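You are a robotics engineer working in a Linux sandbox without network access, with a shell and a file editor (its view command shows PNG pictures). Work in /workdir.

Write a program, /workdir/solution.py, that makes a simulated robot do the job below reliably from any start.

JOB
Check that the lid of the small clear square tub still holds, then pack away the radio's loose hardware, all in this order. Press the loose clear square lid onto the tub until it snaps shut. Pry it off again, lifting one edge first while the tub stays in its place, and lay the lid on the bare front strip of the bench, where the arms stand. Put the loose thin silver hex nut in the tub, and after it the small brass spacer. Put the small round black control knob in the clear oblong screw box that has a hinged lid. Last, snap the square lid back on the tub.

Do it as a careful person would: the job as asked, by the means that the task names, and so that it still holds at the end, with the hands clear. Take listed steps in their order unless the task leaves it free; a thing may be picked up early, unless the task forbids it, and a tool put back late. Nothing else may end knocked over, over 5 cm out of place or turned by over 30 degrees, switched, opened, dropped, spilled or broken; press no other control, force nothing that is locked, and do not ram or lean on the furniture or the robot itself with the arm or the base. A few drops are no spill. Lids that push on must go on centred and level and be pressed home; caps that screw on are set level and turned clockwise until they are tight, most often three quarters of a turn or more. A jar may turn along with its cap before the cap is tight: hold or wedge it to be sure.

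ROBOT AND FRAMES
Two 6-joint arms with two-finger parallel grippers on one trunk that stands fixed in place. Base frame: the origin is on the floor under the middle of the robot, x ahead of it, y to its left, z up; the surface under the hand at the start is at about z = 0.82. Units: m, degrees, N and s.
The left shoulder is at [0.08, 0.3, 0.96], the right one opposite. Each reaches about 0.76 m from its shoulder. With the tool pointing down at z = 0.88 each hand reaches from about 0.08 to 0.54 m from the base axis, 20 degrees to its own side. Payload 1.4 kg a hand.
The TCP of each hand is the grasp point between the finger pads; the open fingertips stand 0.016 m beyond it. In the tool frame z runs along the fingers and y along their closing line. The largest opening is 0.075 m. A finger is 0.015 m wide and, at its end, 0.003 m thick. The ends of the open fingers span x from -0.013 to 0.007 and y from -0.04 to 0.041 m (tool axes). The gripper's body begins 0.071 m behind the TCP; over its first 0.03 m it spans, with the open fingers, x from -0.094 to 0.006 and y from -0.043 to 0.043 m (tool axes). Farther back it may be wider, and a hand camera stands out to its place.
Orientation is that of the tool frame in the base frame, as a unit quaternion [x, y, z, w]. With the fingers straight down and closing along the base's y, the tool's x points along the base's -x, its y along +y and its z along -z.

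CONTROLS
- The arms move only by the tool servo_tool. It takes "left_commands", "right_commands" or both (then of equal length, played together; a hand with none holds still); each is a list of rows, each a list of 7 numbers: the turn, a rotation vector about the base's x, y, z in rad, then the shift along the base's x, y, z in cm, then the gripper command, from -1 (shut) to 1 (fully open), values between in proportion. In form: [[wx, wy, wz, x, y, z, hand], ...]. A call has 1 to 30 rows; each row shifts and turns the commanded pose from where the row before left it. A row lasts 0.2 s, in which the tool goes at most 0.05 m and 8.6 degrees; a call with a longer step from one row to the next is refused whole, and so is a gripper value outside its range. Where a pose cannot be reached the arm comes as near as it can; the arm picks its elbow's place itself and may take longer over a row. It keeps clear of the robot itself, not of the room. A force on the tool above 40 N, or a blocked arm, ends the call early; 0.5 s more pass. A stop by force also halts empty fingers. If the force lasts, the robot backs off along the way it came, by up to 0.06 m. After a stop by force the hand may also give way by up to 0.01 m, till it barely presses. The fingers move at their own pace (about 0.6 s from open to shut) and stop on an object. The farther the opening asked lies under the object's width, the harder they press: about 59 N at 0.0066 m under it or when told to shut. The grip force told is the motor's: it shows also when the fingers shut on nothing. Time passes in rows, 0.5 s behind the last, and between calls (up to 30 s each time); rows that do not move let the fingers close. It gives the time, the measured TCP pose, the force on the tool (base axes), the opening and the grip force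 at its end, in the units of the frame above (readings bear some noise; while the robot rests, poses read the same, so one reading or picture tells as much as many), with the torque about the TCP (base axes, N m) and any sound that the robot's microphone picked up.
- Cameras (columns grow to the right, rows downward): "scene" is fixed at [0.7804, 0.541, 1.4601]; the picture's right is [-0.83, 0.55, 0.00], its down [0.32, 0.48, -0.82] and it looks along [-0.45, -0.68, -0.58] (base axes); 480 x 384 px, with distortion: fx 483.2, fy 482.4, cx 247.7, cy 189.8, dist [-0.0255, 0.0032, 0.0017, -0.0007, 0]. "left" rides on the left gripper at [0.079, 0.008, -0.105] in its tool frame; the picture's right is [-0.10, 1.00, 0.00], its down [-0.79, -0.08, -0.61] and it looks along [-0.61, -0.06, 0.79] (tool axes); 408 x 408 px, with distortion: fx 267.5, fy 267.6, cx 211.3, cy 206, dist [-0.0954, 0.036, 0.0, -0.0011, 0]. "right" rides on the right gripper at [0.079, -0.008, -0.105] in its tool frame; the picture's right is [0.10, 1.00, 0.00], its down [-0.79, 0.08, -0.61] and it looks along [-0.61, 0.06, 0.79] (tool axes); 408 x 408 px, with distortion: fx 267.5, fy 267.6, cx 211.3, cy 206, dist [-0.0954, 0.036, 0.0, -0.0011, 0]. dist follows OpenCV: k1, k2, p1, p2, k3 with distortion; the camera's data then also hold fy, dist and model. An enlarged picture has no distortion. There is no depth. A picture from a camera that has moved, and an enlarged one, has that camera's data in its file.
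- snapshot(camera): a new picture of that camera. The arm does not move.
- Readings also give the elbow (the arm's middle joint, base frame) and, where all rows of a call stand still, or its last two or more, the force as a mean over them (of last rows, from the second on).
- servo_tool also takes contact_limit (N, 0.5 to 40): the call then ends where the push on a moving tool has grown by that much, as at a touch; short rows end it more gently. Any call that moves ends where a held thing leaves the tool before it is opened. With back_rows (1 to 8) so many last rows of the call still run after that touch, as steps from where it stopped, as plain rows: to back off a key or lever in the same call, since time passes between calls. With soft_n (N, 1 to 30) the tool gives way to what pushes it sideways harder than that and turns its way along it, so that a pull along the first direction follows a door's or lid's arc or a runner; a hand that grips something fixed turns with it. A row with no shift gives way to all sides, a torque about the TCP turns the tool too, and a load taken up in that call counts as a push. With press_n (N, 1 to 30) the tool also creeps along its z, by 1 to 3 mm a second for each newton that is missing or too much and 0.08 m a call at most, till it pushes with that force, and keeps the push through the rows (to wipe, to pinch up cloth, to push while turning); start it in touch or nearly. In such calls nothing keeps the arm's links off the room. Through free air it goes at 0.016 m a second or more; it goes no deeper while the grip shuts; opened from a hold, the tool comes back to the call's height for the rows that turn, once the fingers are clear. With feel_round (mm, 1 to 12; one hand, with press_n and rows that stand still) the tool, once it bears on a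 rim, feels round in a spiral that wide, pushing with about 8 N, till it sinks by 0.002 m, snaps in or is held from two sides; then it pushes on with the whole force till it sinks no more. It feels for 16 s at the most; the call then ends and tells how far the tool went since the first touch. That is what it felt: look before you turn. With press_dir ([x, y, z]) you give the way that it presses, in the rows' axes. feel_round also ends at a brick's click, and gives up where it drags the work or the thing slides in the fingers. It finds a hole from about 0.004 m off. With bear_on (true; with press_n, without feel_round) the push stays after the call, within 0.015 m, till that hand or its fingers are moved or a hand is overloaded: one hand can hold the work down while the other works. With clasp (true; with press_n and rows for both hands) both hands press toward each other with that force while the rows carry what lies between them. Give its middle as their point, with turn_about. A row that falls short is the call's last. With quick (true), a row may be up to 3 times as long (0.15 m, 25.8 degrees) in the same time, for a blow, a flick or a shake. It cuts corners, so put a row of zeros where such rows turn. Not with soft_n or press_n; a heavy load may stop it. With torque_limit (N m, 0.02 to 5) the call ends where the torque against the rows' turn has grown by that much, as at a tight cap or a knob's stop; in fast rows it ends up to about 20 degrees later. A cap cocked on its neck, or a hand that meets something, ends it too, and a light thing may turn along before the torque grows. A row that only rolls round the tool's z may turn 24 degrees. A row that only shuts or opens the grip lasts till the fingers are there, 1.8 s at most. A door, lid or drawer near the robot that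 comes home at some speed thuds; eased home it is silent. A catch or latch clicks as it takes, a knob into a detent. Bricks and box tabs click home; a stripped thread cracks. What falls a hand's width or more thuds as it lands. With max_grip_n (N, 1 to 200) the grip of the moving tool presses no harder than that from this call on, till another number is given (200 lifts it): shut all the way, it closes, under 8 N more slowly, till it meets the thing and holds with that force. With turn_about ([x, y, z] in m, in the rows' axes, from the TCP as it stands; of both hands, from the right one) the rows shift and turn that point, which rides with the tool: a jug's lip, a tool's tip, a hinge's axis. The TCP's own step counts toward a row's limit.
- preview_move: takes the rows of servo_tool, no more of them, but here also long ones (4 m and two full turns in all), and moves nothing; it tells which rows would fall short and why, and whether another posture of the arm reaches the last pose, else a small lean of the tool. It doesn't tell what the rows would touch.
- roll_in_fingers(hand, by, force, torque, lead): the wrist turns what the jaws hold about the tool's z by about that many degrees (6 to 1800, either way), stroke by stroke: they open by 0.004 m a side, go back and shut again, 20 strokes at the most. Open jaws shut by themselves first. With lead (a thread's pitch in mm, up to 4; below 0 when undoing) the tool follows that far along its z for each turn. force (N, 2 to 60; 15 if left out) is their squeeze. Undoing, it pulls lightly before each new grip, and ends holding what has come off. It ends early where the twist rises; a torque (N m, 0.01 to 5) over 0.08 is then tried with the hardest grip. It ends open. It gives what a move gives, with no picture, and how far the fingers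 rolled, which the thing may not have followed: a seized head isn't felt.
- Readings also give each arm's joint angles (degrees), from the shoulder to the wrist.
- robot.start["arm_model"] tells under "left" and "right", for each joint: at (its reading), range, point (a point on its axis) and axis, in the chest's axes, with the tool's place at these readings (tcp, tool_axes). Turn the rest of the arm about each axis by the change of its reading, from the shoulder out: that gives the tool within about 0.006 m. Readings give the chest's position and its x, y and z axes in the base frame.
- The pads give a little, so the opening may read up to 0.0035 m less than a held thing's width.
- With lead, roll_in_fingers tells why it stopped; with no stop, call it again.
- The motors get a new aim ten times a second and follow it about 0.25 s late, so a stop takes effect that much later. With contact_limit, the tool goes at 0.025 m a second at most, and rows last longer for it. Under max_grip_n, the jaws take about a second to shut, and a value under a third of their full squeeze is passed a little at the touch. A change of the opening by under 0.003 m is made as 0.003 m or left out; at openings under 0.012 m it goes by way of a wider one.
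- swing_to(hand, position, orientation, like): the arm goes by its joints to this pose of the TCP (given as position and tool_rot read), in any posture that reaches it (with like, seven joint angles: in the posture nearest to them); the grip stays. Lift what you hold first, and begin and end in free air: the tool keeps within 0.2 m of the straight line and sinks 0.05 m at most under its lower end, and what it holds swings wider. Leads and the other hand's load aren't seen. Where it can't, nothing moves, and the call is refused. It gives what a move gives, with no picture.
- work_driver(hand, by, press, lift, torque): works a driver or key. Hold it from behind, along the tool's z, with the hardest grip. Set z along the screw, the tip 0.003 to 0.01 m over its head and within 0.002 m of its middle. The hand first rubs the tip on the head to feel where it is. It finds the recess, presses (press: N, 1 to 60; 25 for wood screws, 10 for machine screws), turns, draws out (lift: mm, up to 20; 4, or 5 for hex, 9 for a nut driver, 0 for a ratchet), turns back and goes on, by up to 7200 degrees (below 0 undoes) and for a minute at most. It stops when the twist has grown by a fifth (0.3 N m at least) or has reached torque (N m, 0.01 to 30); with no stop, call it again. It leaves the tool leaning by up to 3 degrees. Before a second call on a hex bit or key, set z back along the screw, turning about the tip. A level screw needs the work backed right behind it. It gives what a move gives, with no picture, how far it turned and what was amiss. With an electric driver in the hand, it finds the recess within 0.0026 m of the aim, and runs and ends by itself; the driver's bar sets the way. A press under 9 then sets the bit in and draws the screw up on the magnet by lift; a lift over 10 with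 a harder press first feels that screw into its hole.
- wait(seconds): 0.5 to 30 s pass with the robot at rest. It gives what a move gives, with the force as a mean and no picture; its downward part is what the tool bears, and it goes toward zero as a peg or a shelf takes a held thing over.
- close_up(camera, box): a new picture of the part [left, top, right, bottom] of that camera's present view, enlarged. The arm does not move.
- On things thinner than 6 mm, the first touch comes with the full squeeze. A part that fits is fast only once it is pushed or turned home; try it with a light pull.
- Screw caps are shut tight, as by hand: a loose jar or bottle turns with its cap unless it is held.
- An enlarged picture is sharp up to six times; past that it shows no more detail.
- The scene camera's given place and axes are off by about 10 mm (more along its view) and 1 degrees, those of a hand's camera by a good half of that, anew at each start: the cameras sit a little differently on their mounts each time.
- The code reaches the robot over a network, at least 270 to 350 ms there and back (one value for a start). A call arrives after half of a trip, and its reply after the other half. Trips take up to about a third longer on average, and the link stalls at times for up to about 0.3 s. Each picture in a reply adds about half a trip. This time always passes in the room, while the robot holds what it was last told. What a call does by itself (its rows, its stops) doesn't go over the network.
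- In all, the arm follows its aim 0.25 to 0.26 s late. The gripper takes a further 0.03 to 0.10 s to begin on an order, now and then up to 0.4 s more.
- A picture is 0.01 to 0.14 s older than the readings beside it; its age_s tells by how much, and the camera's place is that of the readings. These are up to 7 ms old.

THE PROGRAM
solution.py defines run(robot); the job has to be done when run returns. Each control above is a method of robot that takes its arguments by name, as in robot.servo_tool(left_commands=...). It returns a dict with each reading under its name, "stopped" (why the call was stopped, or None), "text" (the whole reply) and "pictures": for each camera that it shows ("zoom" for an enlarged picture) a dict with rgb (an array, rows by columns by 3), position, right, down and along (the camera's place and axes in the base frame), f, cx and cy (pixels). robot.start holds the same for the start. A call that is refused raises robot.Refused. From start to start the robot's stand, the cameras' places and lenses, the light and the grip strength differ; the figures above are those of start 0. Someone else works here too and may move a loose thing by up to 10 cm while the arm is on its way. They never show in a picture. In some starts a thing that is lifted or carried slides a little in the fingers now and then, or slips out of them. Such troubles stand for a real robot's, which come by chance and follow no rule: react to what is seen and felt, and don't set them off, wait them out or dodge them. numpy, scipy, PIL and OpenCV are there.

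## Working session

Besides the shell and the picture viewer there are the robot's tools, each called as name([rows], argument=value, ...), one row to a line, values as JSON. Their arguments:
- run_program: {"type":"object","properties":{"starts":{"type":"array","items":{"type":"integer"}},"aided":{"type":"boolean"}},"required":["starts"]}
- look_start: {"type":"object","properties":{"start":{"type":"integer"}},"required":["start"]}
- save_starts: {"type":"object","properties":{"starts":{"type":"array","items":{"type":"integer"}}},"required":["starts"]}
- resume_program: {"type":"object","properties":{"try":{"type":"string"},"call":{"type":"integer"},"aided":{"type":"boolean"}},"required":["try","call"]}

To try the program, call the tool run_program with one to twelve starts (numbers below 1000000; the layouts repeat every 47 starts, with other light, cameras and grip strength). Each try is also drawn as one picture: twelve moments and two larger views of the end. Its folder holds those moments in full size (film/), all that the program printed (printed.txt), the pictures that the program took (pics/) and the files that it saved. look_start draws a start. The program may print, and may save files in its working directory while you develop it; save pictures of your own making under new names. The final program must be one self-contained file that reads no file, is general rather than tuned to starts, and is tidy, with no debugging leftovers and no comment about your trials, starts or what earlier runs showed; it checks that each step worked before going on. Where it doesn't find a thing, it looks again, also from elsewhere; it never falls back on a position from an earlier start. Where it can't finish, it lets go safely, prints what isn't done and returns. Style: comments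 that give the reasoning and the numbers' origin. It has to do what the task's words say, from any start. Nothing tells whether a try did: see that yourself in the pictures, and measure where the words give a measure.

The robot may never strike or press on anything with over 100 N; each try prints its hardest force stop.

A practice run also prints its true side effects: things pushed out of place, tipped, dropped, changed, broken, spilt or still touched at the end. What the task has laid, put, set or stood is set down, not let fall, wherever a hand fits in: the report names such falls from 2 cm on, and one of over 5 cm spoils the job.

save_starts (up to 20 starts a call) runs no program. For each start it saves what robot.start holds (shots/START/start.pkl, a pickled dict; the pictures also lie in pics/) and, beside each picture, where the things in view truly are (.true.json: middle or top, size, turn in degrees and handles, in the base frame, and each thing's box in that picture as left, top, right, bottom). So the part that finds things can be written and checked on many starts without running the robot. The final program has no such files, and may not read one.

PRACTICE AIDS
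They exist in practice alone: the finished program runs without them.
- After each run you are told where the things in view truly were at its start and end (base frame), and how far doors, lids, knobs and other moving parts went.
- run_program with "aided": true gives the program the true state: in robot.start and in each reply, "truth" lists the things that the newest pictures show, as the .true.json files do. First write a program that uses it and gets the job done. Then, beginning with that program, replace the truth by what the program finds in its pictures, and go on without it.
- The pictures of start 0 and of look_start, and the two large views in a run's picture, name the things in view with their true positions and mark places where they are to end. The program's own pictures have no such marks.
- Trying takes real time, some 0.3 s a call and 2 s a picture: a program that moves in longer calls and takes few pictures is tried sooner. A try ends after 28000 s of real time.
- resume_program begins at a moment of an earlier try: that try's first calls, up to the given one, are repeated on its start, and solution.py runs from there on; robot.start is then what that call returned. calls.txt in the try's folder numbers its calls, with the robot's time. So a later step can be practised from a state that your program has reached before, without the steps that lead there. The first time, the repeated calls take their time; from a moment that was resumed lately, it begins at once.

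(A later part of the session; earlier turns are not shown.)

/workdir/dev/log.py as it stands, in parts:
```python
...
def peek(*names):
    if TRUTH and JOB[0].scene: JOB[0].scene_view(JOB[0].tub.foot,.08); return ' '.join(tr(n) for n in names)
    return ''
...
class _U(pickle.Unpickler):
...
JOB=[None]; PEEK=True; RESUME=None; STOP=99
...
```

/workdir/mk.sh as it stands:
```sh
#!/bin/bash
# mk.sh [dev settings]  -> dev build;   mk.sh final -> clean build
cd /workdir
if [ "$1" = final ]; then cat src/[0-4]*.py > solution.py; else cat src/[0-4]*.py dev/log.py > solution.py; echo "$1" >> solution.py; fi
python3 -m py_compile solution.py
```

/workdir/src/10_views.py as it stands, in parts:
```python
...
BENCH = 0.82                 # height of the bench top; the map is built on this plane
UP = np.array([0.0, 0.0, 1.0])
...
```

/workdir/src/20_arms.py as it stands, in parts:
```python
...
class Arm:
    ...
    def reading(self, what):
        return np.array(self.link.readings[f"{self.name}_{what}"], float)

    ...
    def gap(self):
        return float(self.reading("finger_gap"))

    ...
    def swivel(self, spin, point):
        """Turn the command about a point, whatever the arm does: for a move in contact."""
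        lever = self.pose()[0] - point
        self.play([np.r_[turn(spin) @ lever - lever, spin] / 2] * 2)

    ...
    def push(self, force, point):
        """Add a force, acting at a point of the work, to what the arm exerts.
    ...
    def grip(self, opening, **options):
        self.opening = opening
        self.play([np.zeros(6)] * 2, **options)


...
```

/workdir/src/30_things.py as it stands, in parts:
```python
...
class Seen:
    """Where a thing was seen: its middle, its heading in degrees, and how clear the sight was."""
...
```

```bash
cd /workdir; head -110 runs/018_start24/printed.txt | cut -c1-190
```

```text
#0 0s === STEP 0 look over the bench real 0
   #16 18s at l [300.2 362.1 952. ] h-0 l0 tip116.0 miss [0.2 2.1 2. ] [ 0.1  0.1 -0.3]
   #32 37s at r [ 299.6 -360.4  952.1] h0 l0 tip116.1 miss [-0.4 -0.4  2.1] [-0.  -0.3  0.3]
   rescale 0.9974 12
   #36 56s at r [ 302.7 -359.2  952.5] h-0 l0 tip116.4 miss [2.7 0.8 2.5] [ 0.1 -0.5 -0.3]
   #38 56s see tub ok 0.98 [420.7 -39.1 844. ] y0.7 rise-0.0 [true [420. -40. 832.] y-90.0 t0 z[0.82, 0.844]]
   #38 56s see lid ok 0.95 [349.5  80.4 824.5] y0.4 rise-0.5 [true [350.  80. 822.] y-90.0 t0 z[0.82, 0.824]]
   #38 56s see nut ok 0.93 [ 447.6 -218.7  822. ] y-1.3 rise0.0 [true [ 445. -220.  821.] y-90.0 t0 z[0.82, 0.822]]
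   #38 56s see spacer ok 0.93 [464.5  80.9 823. ] y90.0 rise0.0 [true [465.  80. 823.] y-90.0 t0 z[0.82, 0.826]]
   #38 56s see knob ok 0.88 [538.3 141.5 827. ] y0.0 rise0.0 [true [540. 140. 827.] y-90.0 t0 z[0.82, 0.834]]
   #41 56s see screw box ok 0.76 [724.1  -9.9 846. ] y108.7 rise2.7 [true [723. -14. 834.] y-72.0 t0 z[0.821, 0.846]]
   front 0.25123605648112174
#41 56s === STEP 1 snap the lid on the tub real 141
   #41 56s grip plan lid left (0, 25, 0.063)
   #43 89s at l [358.9  78.8 879.8] h0 l24 tip42.8 miss [-1.9 -1.6 -2.2] [-0.4  0.8 -0.2]
   #45 89s see lid ok 1.00 [349.7  80.6 824.5] y0.5 rise-0.1 [true [350.  80. 822.] y-90.0 t0 z[0.82, 0.824]]
   #48 95s settle l True [-0.8  0.4 -1.3] [0.5 0.2 0.1]
   #50 98s grip 0 gap 62.1 l [347.7  82.9 836.5] h0 l25 tip-0.5 F [-0.8 -0.8  6.6]
   #52 101s at l [434.7 -37.5 887.5] h0 l25 tip50.4 miss [1.  1.7 2. ] [0.1 0.2 0.1]
   #54 101s see tub ok 0.72 [420.7 -38.9 844. ] y0.5 rise-0.1 [true [420. -40. 832.] y-90.0 t0 z[0.82, 0.844]]
   #57 104s lid in hand moved [-0.3  0.4  0.1] [-0.6 -0.1  0.8] est [419.7 -37.7 851.4] [true [420. -39. 854.] y-91.0 t1 z[0.85, 0.857]]
   #61 113s settle l True [-0.5  0.2  0. ] [-0.2  0.1 -0.2]
   #63 115s settle l True [-0.4  0.3  0.3] [-0.2 -0.  -0.2]
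   #64 117s push l [416.  -36.2 855.8] h0 l24 tip18.8 F [-4.5  5.6  4. ]
   #65 118s push l [414.7 -37.  854.7] h0 l24 tip17.7 F [-2.7  4.5  8.6]
   #66 120s push l [414.2 -36.2 853.6] h0 l24 tip16.5 F [-2.6  2.5 11. ]
   #67 122s HEARD snap
   #67 122s push l [412.9 -36.5 851.7] h0 l24 tip14.6 F [-0.4  0.6 16.3]
   #68 123s push l [411.9 -36.4 850.7] h-0 l24 tip13.6 F [-0.2  0.6 19.2]
   #69 128s unwound l [416.7 -36.6 856.6] h0 l25 tip19.6 F [-3.   2.9 -1. ]
   #70 128s release lid est [418.9 -36.2 842.4] [true [418. -39. 843.] y-91.0 t0 z[0.84, 0.845]]
   #74 132s see shut tub ok 1.00 [418.3 -37.4 845.2] y-0.5 rise-0.6 [true [418. -39. 843.] y-91.0 t0 z[0.841, 0.845]]
#74 132s === STEP 2 pry the lid off and lay it on the front strip real 246
   #75 137s at l [419.   11.8 907.9] h-90 l45 tip72.3 miss [ 0.3  1.2 -1.2] [0.4 0.8 0. ]
   #77 137s see shut tub ok 0.81 [419.  -37.8 845.2] y-0.6 rise-1.2 [true [418. -39. 843.] y-91.0 t0 z[0.841, 0.845]]
   #78 142s at r [421.9 -86.4 902.9] h90 l46 tip67.7 miss [ 1.7 -2.   2. ] [-0.2 -0.2  0.3]
   #80 142s see shut tub ok 0.87 [418.6 -38.  845.2] y-0.3 rise-0.6 [true [418. -39. 843.] y-91.0 t0 z[0.841, 0.845]]
   #92 158s settle l True [ 0.2 -0.1 -0.9] [-0.4 -0.  -0. ]
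   #96 164s settle r True [0.5 0.2 0.3] [ 0.1  0.5 -0.2]
   #97 165s grip 0 gap 62.1 l [420.3  -9.5 853.7] h-91 l45 tip18.2 F [ 2.7 -2.2  0.2]
   #98 172s grip 0 gap 62.9 r [421.4 -64.6 846.6] h90 l46 tip11.4 F [ 1.4 -0.2 -0.6]
   #99 173s push r [421.6 -66.8 843.1] h89 l46 tip7.9 F [-4.5 -0.2  9.8]
   #100 175s swivel [ 0.2  0.6 -0.2] [true [419. -38. 832.] y-91.0 t1 z[0.82, 0.844]] [true [419. -38. 843.] y-90.0 t1 z[0.84, 0.846]]
   #102 177s swivel [ 0.1  1.2 -0.1] [true [418. -36. 833.] y-90.0 t3 z[0.82, 0.847]] [true [417. -36. 844.] y-89.0 t3 z[0.84, 0.848]]
   #104 179s swivel [-0.1  1.1  0.2] [true [417. -35. 835.] y-89.0 t6 z[0.82, 0.85]] [true [416. -35. 846.] y-89.0 t6 z[0.84, 0.851]]
   #106 181s swivel [0.  1.2 0.2] [true [416. -35. 837.] y-90.0 t10 z[0.82, 0.854]] [true [414. -35. 847.] y-89.0 t11 z[0.839, 0.855]]
   #108 182s swivel [-0.1  0.9  0.3] [true [416. -35. 838.] y-90.0 t13 z[0.82, 0.857]] [true [413. -35. 849.] y-89.0 t14 z[0.839, 0.859]]
   #110 184s swivel [-0.1  0.8  0.3] [true [415. -36. 841.] y-91.0 t18 z[0.819, 0.862]] [true [412. -36. 851.] y-90.0 t19 z[0.838, 0.863]]
   #112 187s swivel [-0.1  0.6  0.2] [true [417. -36. 843.] y-92.0 t23 z[0.819, 0.866]] [true [412. -36. 853.] y-91.0 t24 z[0.838, 0.868]]
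   #114 189s swivel [-0.1  0.9  0.2] [true [418. -36. 844.] y-92.0 t26 z[0.819, 0.868]] [true [413. -36. 853.] y-91.0 t27 z[0.837, 0.87]]
Trouble while trying to pry the lid off and lay it on the front strip: the lid does not come off.
   #117 193s unwound r [420.7 -63.1 845.6] h90 l47 tip10.5 F [-3.1 -0.6 -1.8]
   #120 200s at l [303.2 359.6 953.3] h-0 l1 tip117.2 miss [ 3.2 -0.4  3.3] [ 0.4  1.  -0.3]
   #123 206s at r [ 306.1 -363.3  957.1] h-0 l1 tip121.0 miss [ 6.1 -3.3  7.1] [-0.4 -0.6 -0.2]
   #125 212s at l [420.   10.4 907. ] h-90 l45 tip71.3 miss [ 1.1  0.3 -2.1] [ 0.5  0.4 -0.1]
   #127 212s see shut tub ok 0.84 [423.5 -32.9 845.2] y83.4 rise1.3 [true [424. -35. 843.] y-97.0 t0 z[0.841, 0.845]]
   #128 217s at r [424.2 -83.8 902.6] h83 l46 tip67.4 miss [ 4.3 -4.4  1.7] [-0.2  0.3 -0.8]
   #130 217s see shut tub ok 0.87 [423.7 -35.2 845.2] y83.6 rise1.3 [true [424. -35. 843.] y-97.0 t0 z[0.841, 0.845]]
   #136 226s settle l True [ 0.7 -0.1 -0.7] [-0.2  0.3 -0.2]
   #138 229s settle r True [ 0.2 -0.  -0.3] [-0.   0.4 -0.3]
   #139 230s grip 0 gap 62.1 l [427.1  -5.3 853.8] h-96 l45 tip18.3 F [ 4.4 -1.2 -0.7]
   #140 236s grip 0 gap 62.9 r [422.  -62.4 845.3] h83 l46 tip10.1 F [-1.3 -1.   2. ]
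   #141 238s push r [421.4 -63.7 843. ] h83 l46 tip7.7 F [-4.4 -1.9 11.1]
   #142 239s swivel [ 0.2  0.8 -0.1] [true [422. -35. 832.] y-97.0 t1 z[0.82, 0.845]] [true [422. -35. 843.] y-96.0 t1 z[0.84, 0.846]]
   #144 241s swivel [ 0.1  1.1 -0.1] [true [421. -34. 833.] y-96.0 t3 z[0.82, 0.847]] [true [421. -33. 844.] y-95.0 t3 z[0.84, 0.848]]
   #146 244s swivel [0.1 1.  0. ] [true [420. -33. 835.] y-96.0 t6 z[0.82, 0.85]] [true [419. -33. 846.] y-95.0 t7 z[0.84, 0.852]]
   #148 246s swivel [0.1 1.  0.1] [true [419. -33. 837.] y-96.0 t11 z[0.82, 0.854]] [true [417. -33. 848.] y-95.0 t11 z[0.839, 0.856]]
   #150 248s swivel [0.1 1.  0.1] [true [418. -33. 839.] y-97.0 t14 z[0.819, 0.858]] [true [416. -33. 849.] y-96.0 t15 z[0.839, 0.859]]
   #152 249s swivel [-0.   0.7  0.1] [true [419. -33. 841.] y-97.0 t19 z[0.82, 0.862]] [true [415. -33. 851.] y-96.0 t19 z[0.838, 0.864]]
   #154 252s swivel [-0.1  0.6  0.3] [true [420. -33. 843.] y-97.0 t23 z[0.82, 0.866]] [true [416. -33. 853.] y-97.0 t24 z[0.838, 0.867]]
   #156 254s swivel [0.  1.  0.1] [true [420. -34. 844.] y-97.0 t27 z[0.819, 0.868]] [true [416. -33. 853.] y-96.0 t27 z[0.837, 0.87]]
Trouble while trying to pry the lid off and lay it on the front strip: the lid does not come off.
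   #159 258s unwound r [419.  -60.2 842.9] h84 l46 tip7.7 F [-0.3 -0.3  2. ]
   #162 265s at l [305.  359.8 954.8] h-0 l1 tip118.7 miss [ 5.  -0.2  4.8] [ 0.4  1.1 -0.4]
   #165 271s at r [ 308.6 -364.3  957. ] h-0 l1 tip121.0 miss [ 8.6 -4.3  7. ] [-0.8 -0.5 -0.4]
   #167 277s at l [430.7  14.8 907.9] h-96 l45 tip72.3 miss [ 1.6  2.3 -1.2] [ 0.5  0.6 -0. ]
   #169 277s see shut tub ok 0.87 [420.  -32.  845.2] y76.7 rise-0.9 [true [419. -33. 843.] y-104.0 t0 z[0.841, 0.845]]
   #170 282s at r [414.  -81.8 898.2] h76 l45 tip62.9 miss [ 3.1 -4.  -2.7] [-1.   0.6 -0.9]
   #172 282s see shut tub ok 0.84 [419.9 -32.6 845.2] y76.7 rise-0.5 [true [419. -33. 843.] y-104.0 t0 z[0.841, 0.845]]
   #179 292s settle l True [ 0.6 -0.9  0.2] [ 0.2  0.5 -0.7]
   #184 298s settle r True [-0.3 -0.3 -0.1] [-0.3  0.6 -0.3]
   #185 300s grip 0 gap 62.1 l [427.1  -5.4 854.5] h-104 l45 tip19.0 F [-1.   2.2 -0.2]
   #186 306s grip 0 gap 63.2 r [414.1 -59.7 845.2] h76 l46 tip9.9 F [ 2.6  0.8 -1.2]
   #187 308s push r [413.5 -61.2 842.7] h76 l45 tip7.3 F [ 0.4 -0.5 11.6]
   #188 309s swivel [ 0.4  0.9 -0.2] [true [418. -32. 832.] y-103.0 t1 z[0.82, 0.845]] [true [418. -32. 843.] y-103.0 t2 z[0.84, 0.846]]
   #190 311s swivel [ 0.3  1.  -0.2] [true [418. -31. 834.] y-103.0 t4 z[0.82, 0.848]] [true [417. -31. 845.] y-102.0 t4 z[0.84, 0.849]]
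   #192 313s swivel [0.3 0.9 0.1] [true [417. -31. 836.] y-103.0 t8 z[0.82, 0.851]] [true [415. -30. 846.] y-102.0 t8 z[0.84, 0.853]]
   #194 315s swivel [0.2 1.  0.1] [true [416. -31. 837.] y-103.0 t11 z[0.82, 0.855]] [true [414. -30. 848.] y-102.0 t12 z[0.839, 0.857]]
   #196 317s swivel [0.2 0.7 0.1] [true [415. -30. 839.] y-103.0 t15 z[0.82, 0.858]] [true [412. -30. 849.] y-102.0 t15 z[0.839, 0.86]]
   #198 319s swivel [0.2 0.8 0.2] [true [415. -31. 841.] y-103.0 t19 z[0.82, 0.862]] [true [412. -30. 851.] y-102.0 t19 z[0.838, 0.864]]
   #200 321s swivel [0.1 0.7 0.1] [true [417. -31. 843.] y-103.0 t23 z[0.82, 0.866]] [true [412. -30. 852.] y-103.0 t24 z[0.838, 0.867]]
   #202 324s swivel [ 0.5  1.1 -0.1] [true [417. -31. 844.] y-103.0 t27 z[0.819, 0.868]] [true [412. -30. 853.] y-102.0 t27 z[0.836, 0.87]]
Trouble while trying to pry the lid off and lay it on the front strip: the lid does not come off.
   #205 328s unwound r [411.3 -58.2 843.7] h77 l46 tip8.5 F [-2.7 -0.5 -1.4]
   #208 335s at l [302.5 357.4 952.2] h-1 l1 tip116.1 miss [ 2.5 -2.6  2.2] [ 0.3  0.9 -0.7]
   #211 341s at r [ 303.1 -364.4  956.1] h-1 l1 tip120.1 miss [ 3.1 -4.4  6.1] [-0.6 -0.1 -0.7]
   #213 347s at l [432.7  16.7 909.1] h-103 l45 tip73.5 miss [1.8 2.4 0.1] [ 0.3  0.1 -0.2]
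   #215 347s see shut tub ok 0.87 [419.9 -28.3 845.2] y72.1 rise-1.0 [true [419. -31. 843.] y-108.0 t0 z[0.841, 0.845]]
   #216 352s at r [407.2 -75.8 898.8] h71 l45 tip63.4 miss [ 0.  -2.7 -2.2] [-1.3  0.7 -0.5]
   #218 352s see shut tub ok 0.92 [417.8 -33.  845.2] y71.8 rise-1.5 [true [419. -31. 843.] y-108.0 t0 z[0.841, 0.845]]
   #226 363s settle l True [ 0.3 -0.8  0.1] [-0.2 -0.1  0.1]
   #231 370s settle r True [-0.1 -0.  -0.8] [ 0.1  0.4 -0.3]
   #232 372s grip 0 gap 62.1 l [429.1  -2.8 854.8] h-108 l45 tip19.3 F [0.8 0.2 0.3]
   #233 378s grip 0 gap 62.9 r [411.5 -59.1 845.5] h71 l46 tip10.2 F [ 0.2  0.6 -2.1]
   #234 380s push r [410.9 -60.9 842.4] h71 l45 tip7.1 F [-2.2 -1.5 11.1]
   #235 381s swivel [ 0.3  0.8 -0.1] [true [418. -30. 832.] y-108.0 t1 z[0.82, 0.845]] [true [418. -30. 843.] y-108.0 t2 z[0.84, 0.846]]
   #237 383s swivel [ 0.4  1.3 -0.1] [true [417. -29. 834.] y-107.0 t3 z[0.82, 0.847]] [true [417. -29. 844.] y-107.0 t4 z[0.84, 0.849]]
   #239 385s swivel [0.2 0.9 0. ] [true [416. -28. 835.] y-107.0 t7 z[0.82, 0.851]] [true [415. -28. 846.] y-106.0 t7 z[0.84, 0.852]]
   #241 387s swivel [0.3 1.1 0.1] [true [415. -28. 837.] y-107.0 t11 z[0.82, 0.854]] [true [413. -27. 848.] y-107.0 t11 z[0.839, 0.856]]
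   #243 389s swivel [0.3 1.  0.1] [true [414. -27. 839.] y-107.0 t14 z[0.82, 0.858]] [true [412. -27. 849.] y-107.0 t15 z[0.839, 0.859]]
```

```bash
cd /workdir; sed -n 94,99p runs/018_start24/calls.txt | cut -c1-150; cat > dev/p1.py <<'E'
def run(robot):
    u=_U(open('/workdir/runs/018_start24/s2.ck','rb')); u.robot=robot; job,_=u.load(); LINK[0]=job.link; JOB[0]=job; job.link.count=96
    A,B=job.arms; foot=np.array([.4188,-.038,BENCH]); edge=np.array([1.,0,0]); along=np.array([0,1.,0])
    A.slack=np.zeros(6); B.slack=np.zeros(6); job.tub.seen=Seen(foot)
    A.grip(0.0,max_grip_n=200); B.grip(0.0,max_grip_n=200); print(peek('tub'), B.reading('grip_force'))
    def st(): print('    A',A.reading('wrist_force'),A.reading('wrist_torque')*10,'B',B.reading('wrist_force'),B.reading('wrist_torque')*10,'gapB %.1f'%(B.gap()*1e3))
    st()
    B.push(-UP*8,foot+edge*.025-along*.015); B.push(-UP*8,foot+edge*.025-along*.015); st(); job.link.heard=''
    for i in range(9):
        A.swivel(np.cross(edge,UP)*np.radians(2.5),foot-edge*.03+UP*.024); st()
        if 'pop' in job.link.heard: break
    for i in range(2):
        A.swivel(np.cross(edge,UP)*np.radians(4),foot-edge*.03+UP*.024); st()
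E
./mk.sh "$(cat dev/p1.py)"
```

```text
94 161.2 s servo_tool
95 162.3 s servo_tool
96 163.5 s servo_tool
97 165.4 s servo_tool
98 171.6 s servo_tool
99 173.3 s servo_tool
```

resume_program(try="018_start24", call=96, aided=true)

```text
start 24: the program crashed; ended at 193 s after 22 calls; force stops 0; side effects: nut tub is still touched; tub lid is still touched; picture: runs/019_start24/film.png
truly, at the start (base frame, m): clear nut tub middle [0.42, -0.04, 0.832], turned -90.0 degrees; thin hex nut middle [0.445, -0.22, 0.821], turned -90.0 degrees; brass spacer middle [0.465, 0.08, 0.823], turned -90.0 degrees; spare control knob middle [0.54, 0.14, 0.827], turned -90.0 degrees; clear screw box middle [0.723, -0.014, 0.834], turned -72.0 degrees; tester's sliding jaw middle [0.584, 0.286, 0.842], slid to -0.0 (shut 0.0, open 0.006); black AA cell middle [0.555, 0.41, 0.829], turned 2.0 degrees; cell tester middle [0.599, 0.32, 0.833], turned -90.0 degrees; purple AA cell middle [0.555, 0.43, 0.829], turned 0.0 degrees; orange AA cell middle [0.555, 0.45, 0.829], turned -2.0 degrees; blue cell tray middle [0.555, 0.46, 0.827], turned -90.0 degrees; clear tub lid middle [0.35, 0.08, 0.822], turned -90.0 degrees; red AA cell middle [0.555, 0.47, 0.829], turned 2.0 degrees; battery pack middle [0.605, -0.207, 0.829], turned -89.0 degrees; back cover middle [0.61, -0.216, 0.824], turned -89.0 degrees; blue AA cell middle [0.555, 0.49, 0.829], turned 0.0 degrees
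truly, at the end (base frame, m): clear nut tub middle [0.423, -0.037, 0.832], turned -93.0 degrees; thin hex nut middle [0.445, -0.22, 0.821], turned -90.0 degrees; brass spacer middle [0.465, 0.08, 0.823], turned -90.0 degrees; spare control knob middle [0.54, 0.14, 0.827], turned -90.0 degrees; clear screw box middle [0.723, -0.014, 0.834], turned -72.0 degrees; clear tub lid middle [0.424, -0.037, 0.843], turned -92.0 degrees; white battery wire middle [0.582, -0.134, 0.842]; black battery wire middle [0.584, -0.134, 0.843]; open radio middle [0.61, -0.044, 0.845], turned -90.0 degrees; battery pack middle [0.605, -0.207, 0.829], turned -89.0 degrees; back cover middle [0.61, -0.216, 0.824], turned -89.0 degrees; silicone work mat middle [0.668, -0.108, 0.822], turned -87.0 degrees; silver hex key middle [0.703, -0.157, 0.822], turned 71.0 degrees; dark hex key middle [0.704, -0.18, 0.822], turned -122.0 degrees; knurled coax adapter middle [0.725, 0.092, 0.843], turned -1.0 degrees; hexagon coax adapter middle [0.727, 0.108, 0.843], turned -179.0 degrees
truly, parts that move: tester's sliding jaw slides from 0 (shut) to 6 (open) mm: -0 at the start, -0 to -0 on the way, -0 at the end; clear screw box lid turns from 0 (shut) to 175 (open) degrees: 95 at the start, 95 to 95 on the way, 95 at the end
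06 180s swivel [-0.1  1.4 -0. ] [true [417. -36. 832.] y-90.0 t1 z[0.82, 0.845]] [true [417. -36. 843.] y-89.0 t2 z[0.84, 0.847]]
    A [11.6 -5.8 -1.9] [-0.6 13.8 -0.4] B [-3.3 -1.4 16.4] [  1.9 -12.7   3.1] gapB 62.1
   #108 182s swivel [-0.1  1.6 -0.1] [true [417. -36. 833.] y-90.0 t1 z[0.82, 0.845]] [true [417. -36. 843.] y-89.0 t2 z[0.84, 0.847]]
    A [13.3 -6.2 -0.8] [-0.7 15.8 -0.5] B [-3.9 -2.1 15.3] [  1.4 -12.6   2.8] gapB 62.3
   #110 184s swivel [-0.2  1.6  0. ] [true [417. -35. 833.] y-89.0 t2 z[0.82, 0.846]] [true [417. -35. 844.] y-88.0 t2 z[0.84, 0.847]]
    A [10.6 -3.9 -1.2] [-1.7 15.5  0.2] B [-3.3 -1.  15.9] [  1.  -13.4   1.3] gapB 62.3
   #112 186s swivel [-0.1  1.8  0. ] [true [416. -34. 833.] y-89.0 t2 z[0.82, 0.846]] [true [416. -34. 844.] y-88.0 t3 z[0.84, 0.847]]
    A [13.1 -5.5 -1.7] [-0.5 18.   0.3] B [-3.6 -0.4 15.4] [  2.  -15.4   2.4] gapB 62.3
   #114 188s swivel [-0.2  1.7  0.1] [true [416. -34. 833.] y-89.0 t2 z[0.82, 0.846]] [true [416. -34. 844.] y-88.0 t3 z[0.84, 0.848]]
    A [12.4 -6.7 -3.1] [-2.3 17.4  0.5] B [-4.4 -1.1 15.5] [  3.  -15.2   2.2] gapB 62.3
   #116 190s swivel [-0.1  1.5  0.1] [true [416. -33. 833.] y-89.0 t2 z[0.82, 0.846]] [true [416. -33. 844.] y-88.0 t3 z[0.84, 0.848]]
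    A [ 9.6 -4.3 -1.6] [-1.4 15.1  1.5] B [-4.2 -0.4 14.5] [  3.3 -12.3   2.3] gapB 61.8
   #118 193s STOPPED stopped in row 2 (left hand): the held thing left the tool; the commanded pose is now the measured one
   text: stopped in row 2 (left hand): the held thing left the tool; the commanded pose is now the measured one
Traceback (most recent call last):
  File "solution.py", line 1484, in run
    A.swivel(np.cross(edge,UP)*np.radians(2.5),foot-edge*.03+UP*.024); st()
    ~~~~~~~~^^^^^^^^^^^^^^^^^^^^^^^^^^^^^^^^^^^^^^^^^^^^^^^^^^^^^^^^^
  File "solution.py", line 1412, in g
    r=f(*a,**k)
  File "solution.py", line 429, in swivel
    self.play([np.r_[turn(spin) @ lever - lever, spin] / 2] * 2)
    ~~~~~~~~~^^^^^^^^^^^^^^^^^^^^^^^^^^^^^^^^^^^^^^^^^^^^^^^^^^^
  File "solution.py", line 422, in play
    raise Failed(f"the {self.name} arm was stopped: {reply['stopped']}")
<run_path>.Failed: the left arm was stopped: stopped in row 2 (left hand): the held thing left the tool; the commanded pose is now the measured one
```

```bash
cd /workdir; ls; ls runs | tail -8; wc -l src/* dev/*.py; cat mk.sh
```

```text
__pycache__
base0.py
dev
m0.png
m1.png
mk.sh
o9.txt
pics
runs
shots
solution.py
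src
start0
tab.py
012_start24
013_start24
014_start24
015_start24
016_start24
017_start24
018_start24
019_start24
   201 src/10_views.py
   314 src/20_arms.py
   133 src/30_things.py
   110 src/31_parts.py
   100 src/35_room.py
   527 src/40_job.py
    79 dev/ba.py
    32 dev/carve.py
    17 dev/det.py
    21 dev/drop.py
    23 dev/fit.py
    17 dev/fit2.py
    21 dev/fric.py
    24 dev/grid.py
    45 dev/head.py
    40 dev/kin.py
    21 dev/load.py
    89 dev/log.py
    13 dev/mont.py
    13 dev/p1.py
    43 dev/reach.py
    41 dev/reach2.py
    24 dev/reach3.py
     5 dev/see.py
    32 dev/t1.py
    12 dev/t2.py
    61 dev/t3.py
    37 dev/t4.py
    29 dev/tips.py
    14 dev/tips2.py
  2138 total
#!/bin/bash
# mk.sh [dev settings]  -> dev build;   mk.sh final -> clean build
cd /workdir
if [ "$1" = final ]; then cat src/[0-4]*.py > solution.py; else cat src/[0-4]*.py dev/log.py > solution.py; echo "$1" >> solution.py; fi
python3 -m py_compile solution.py
```

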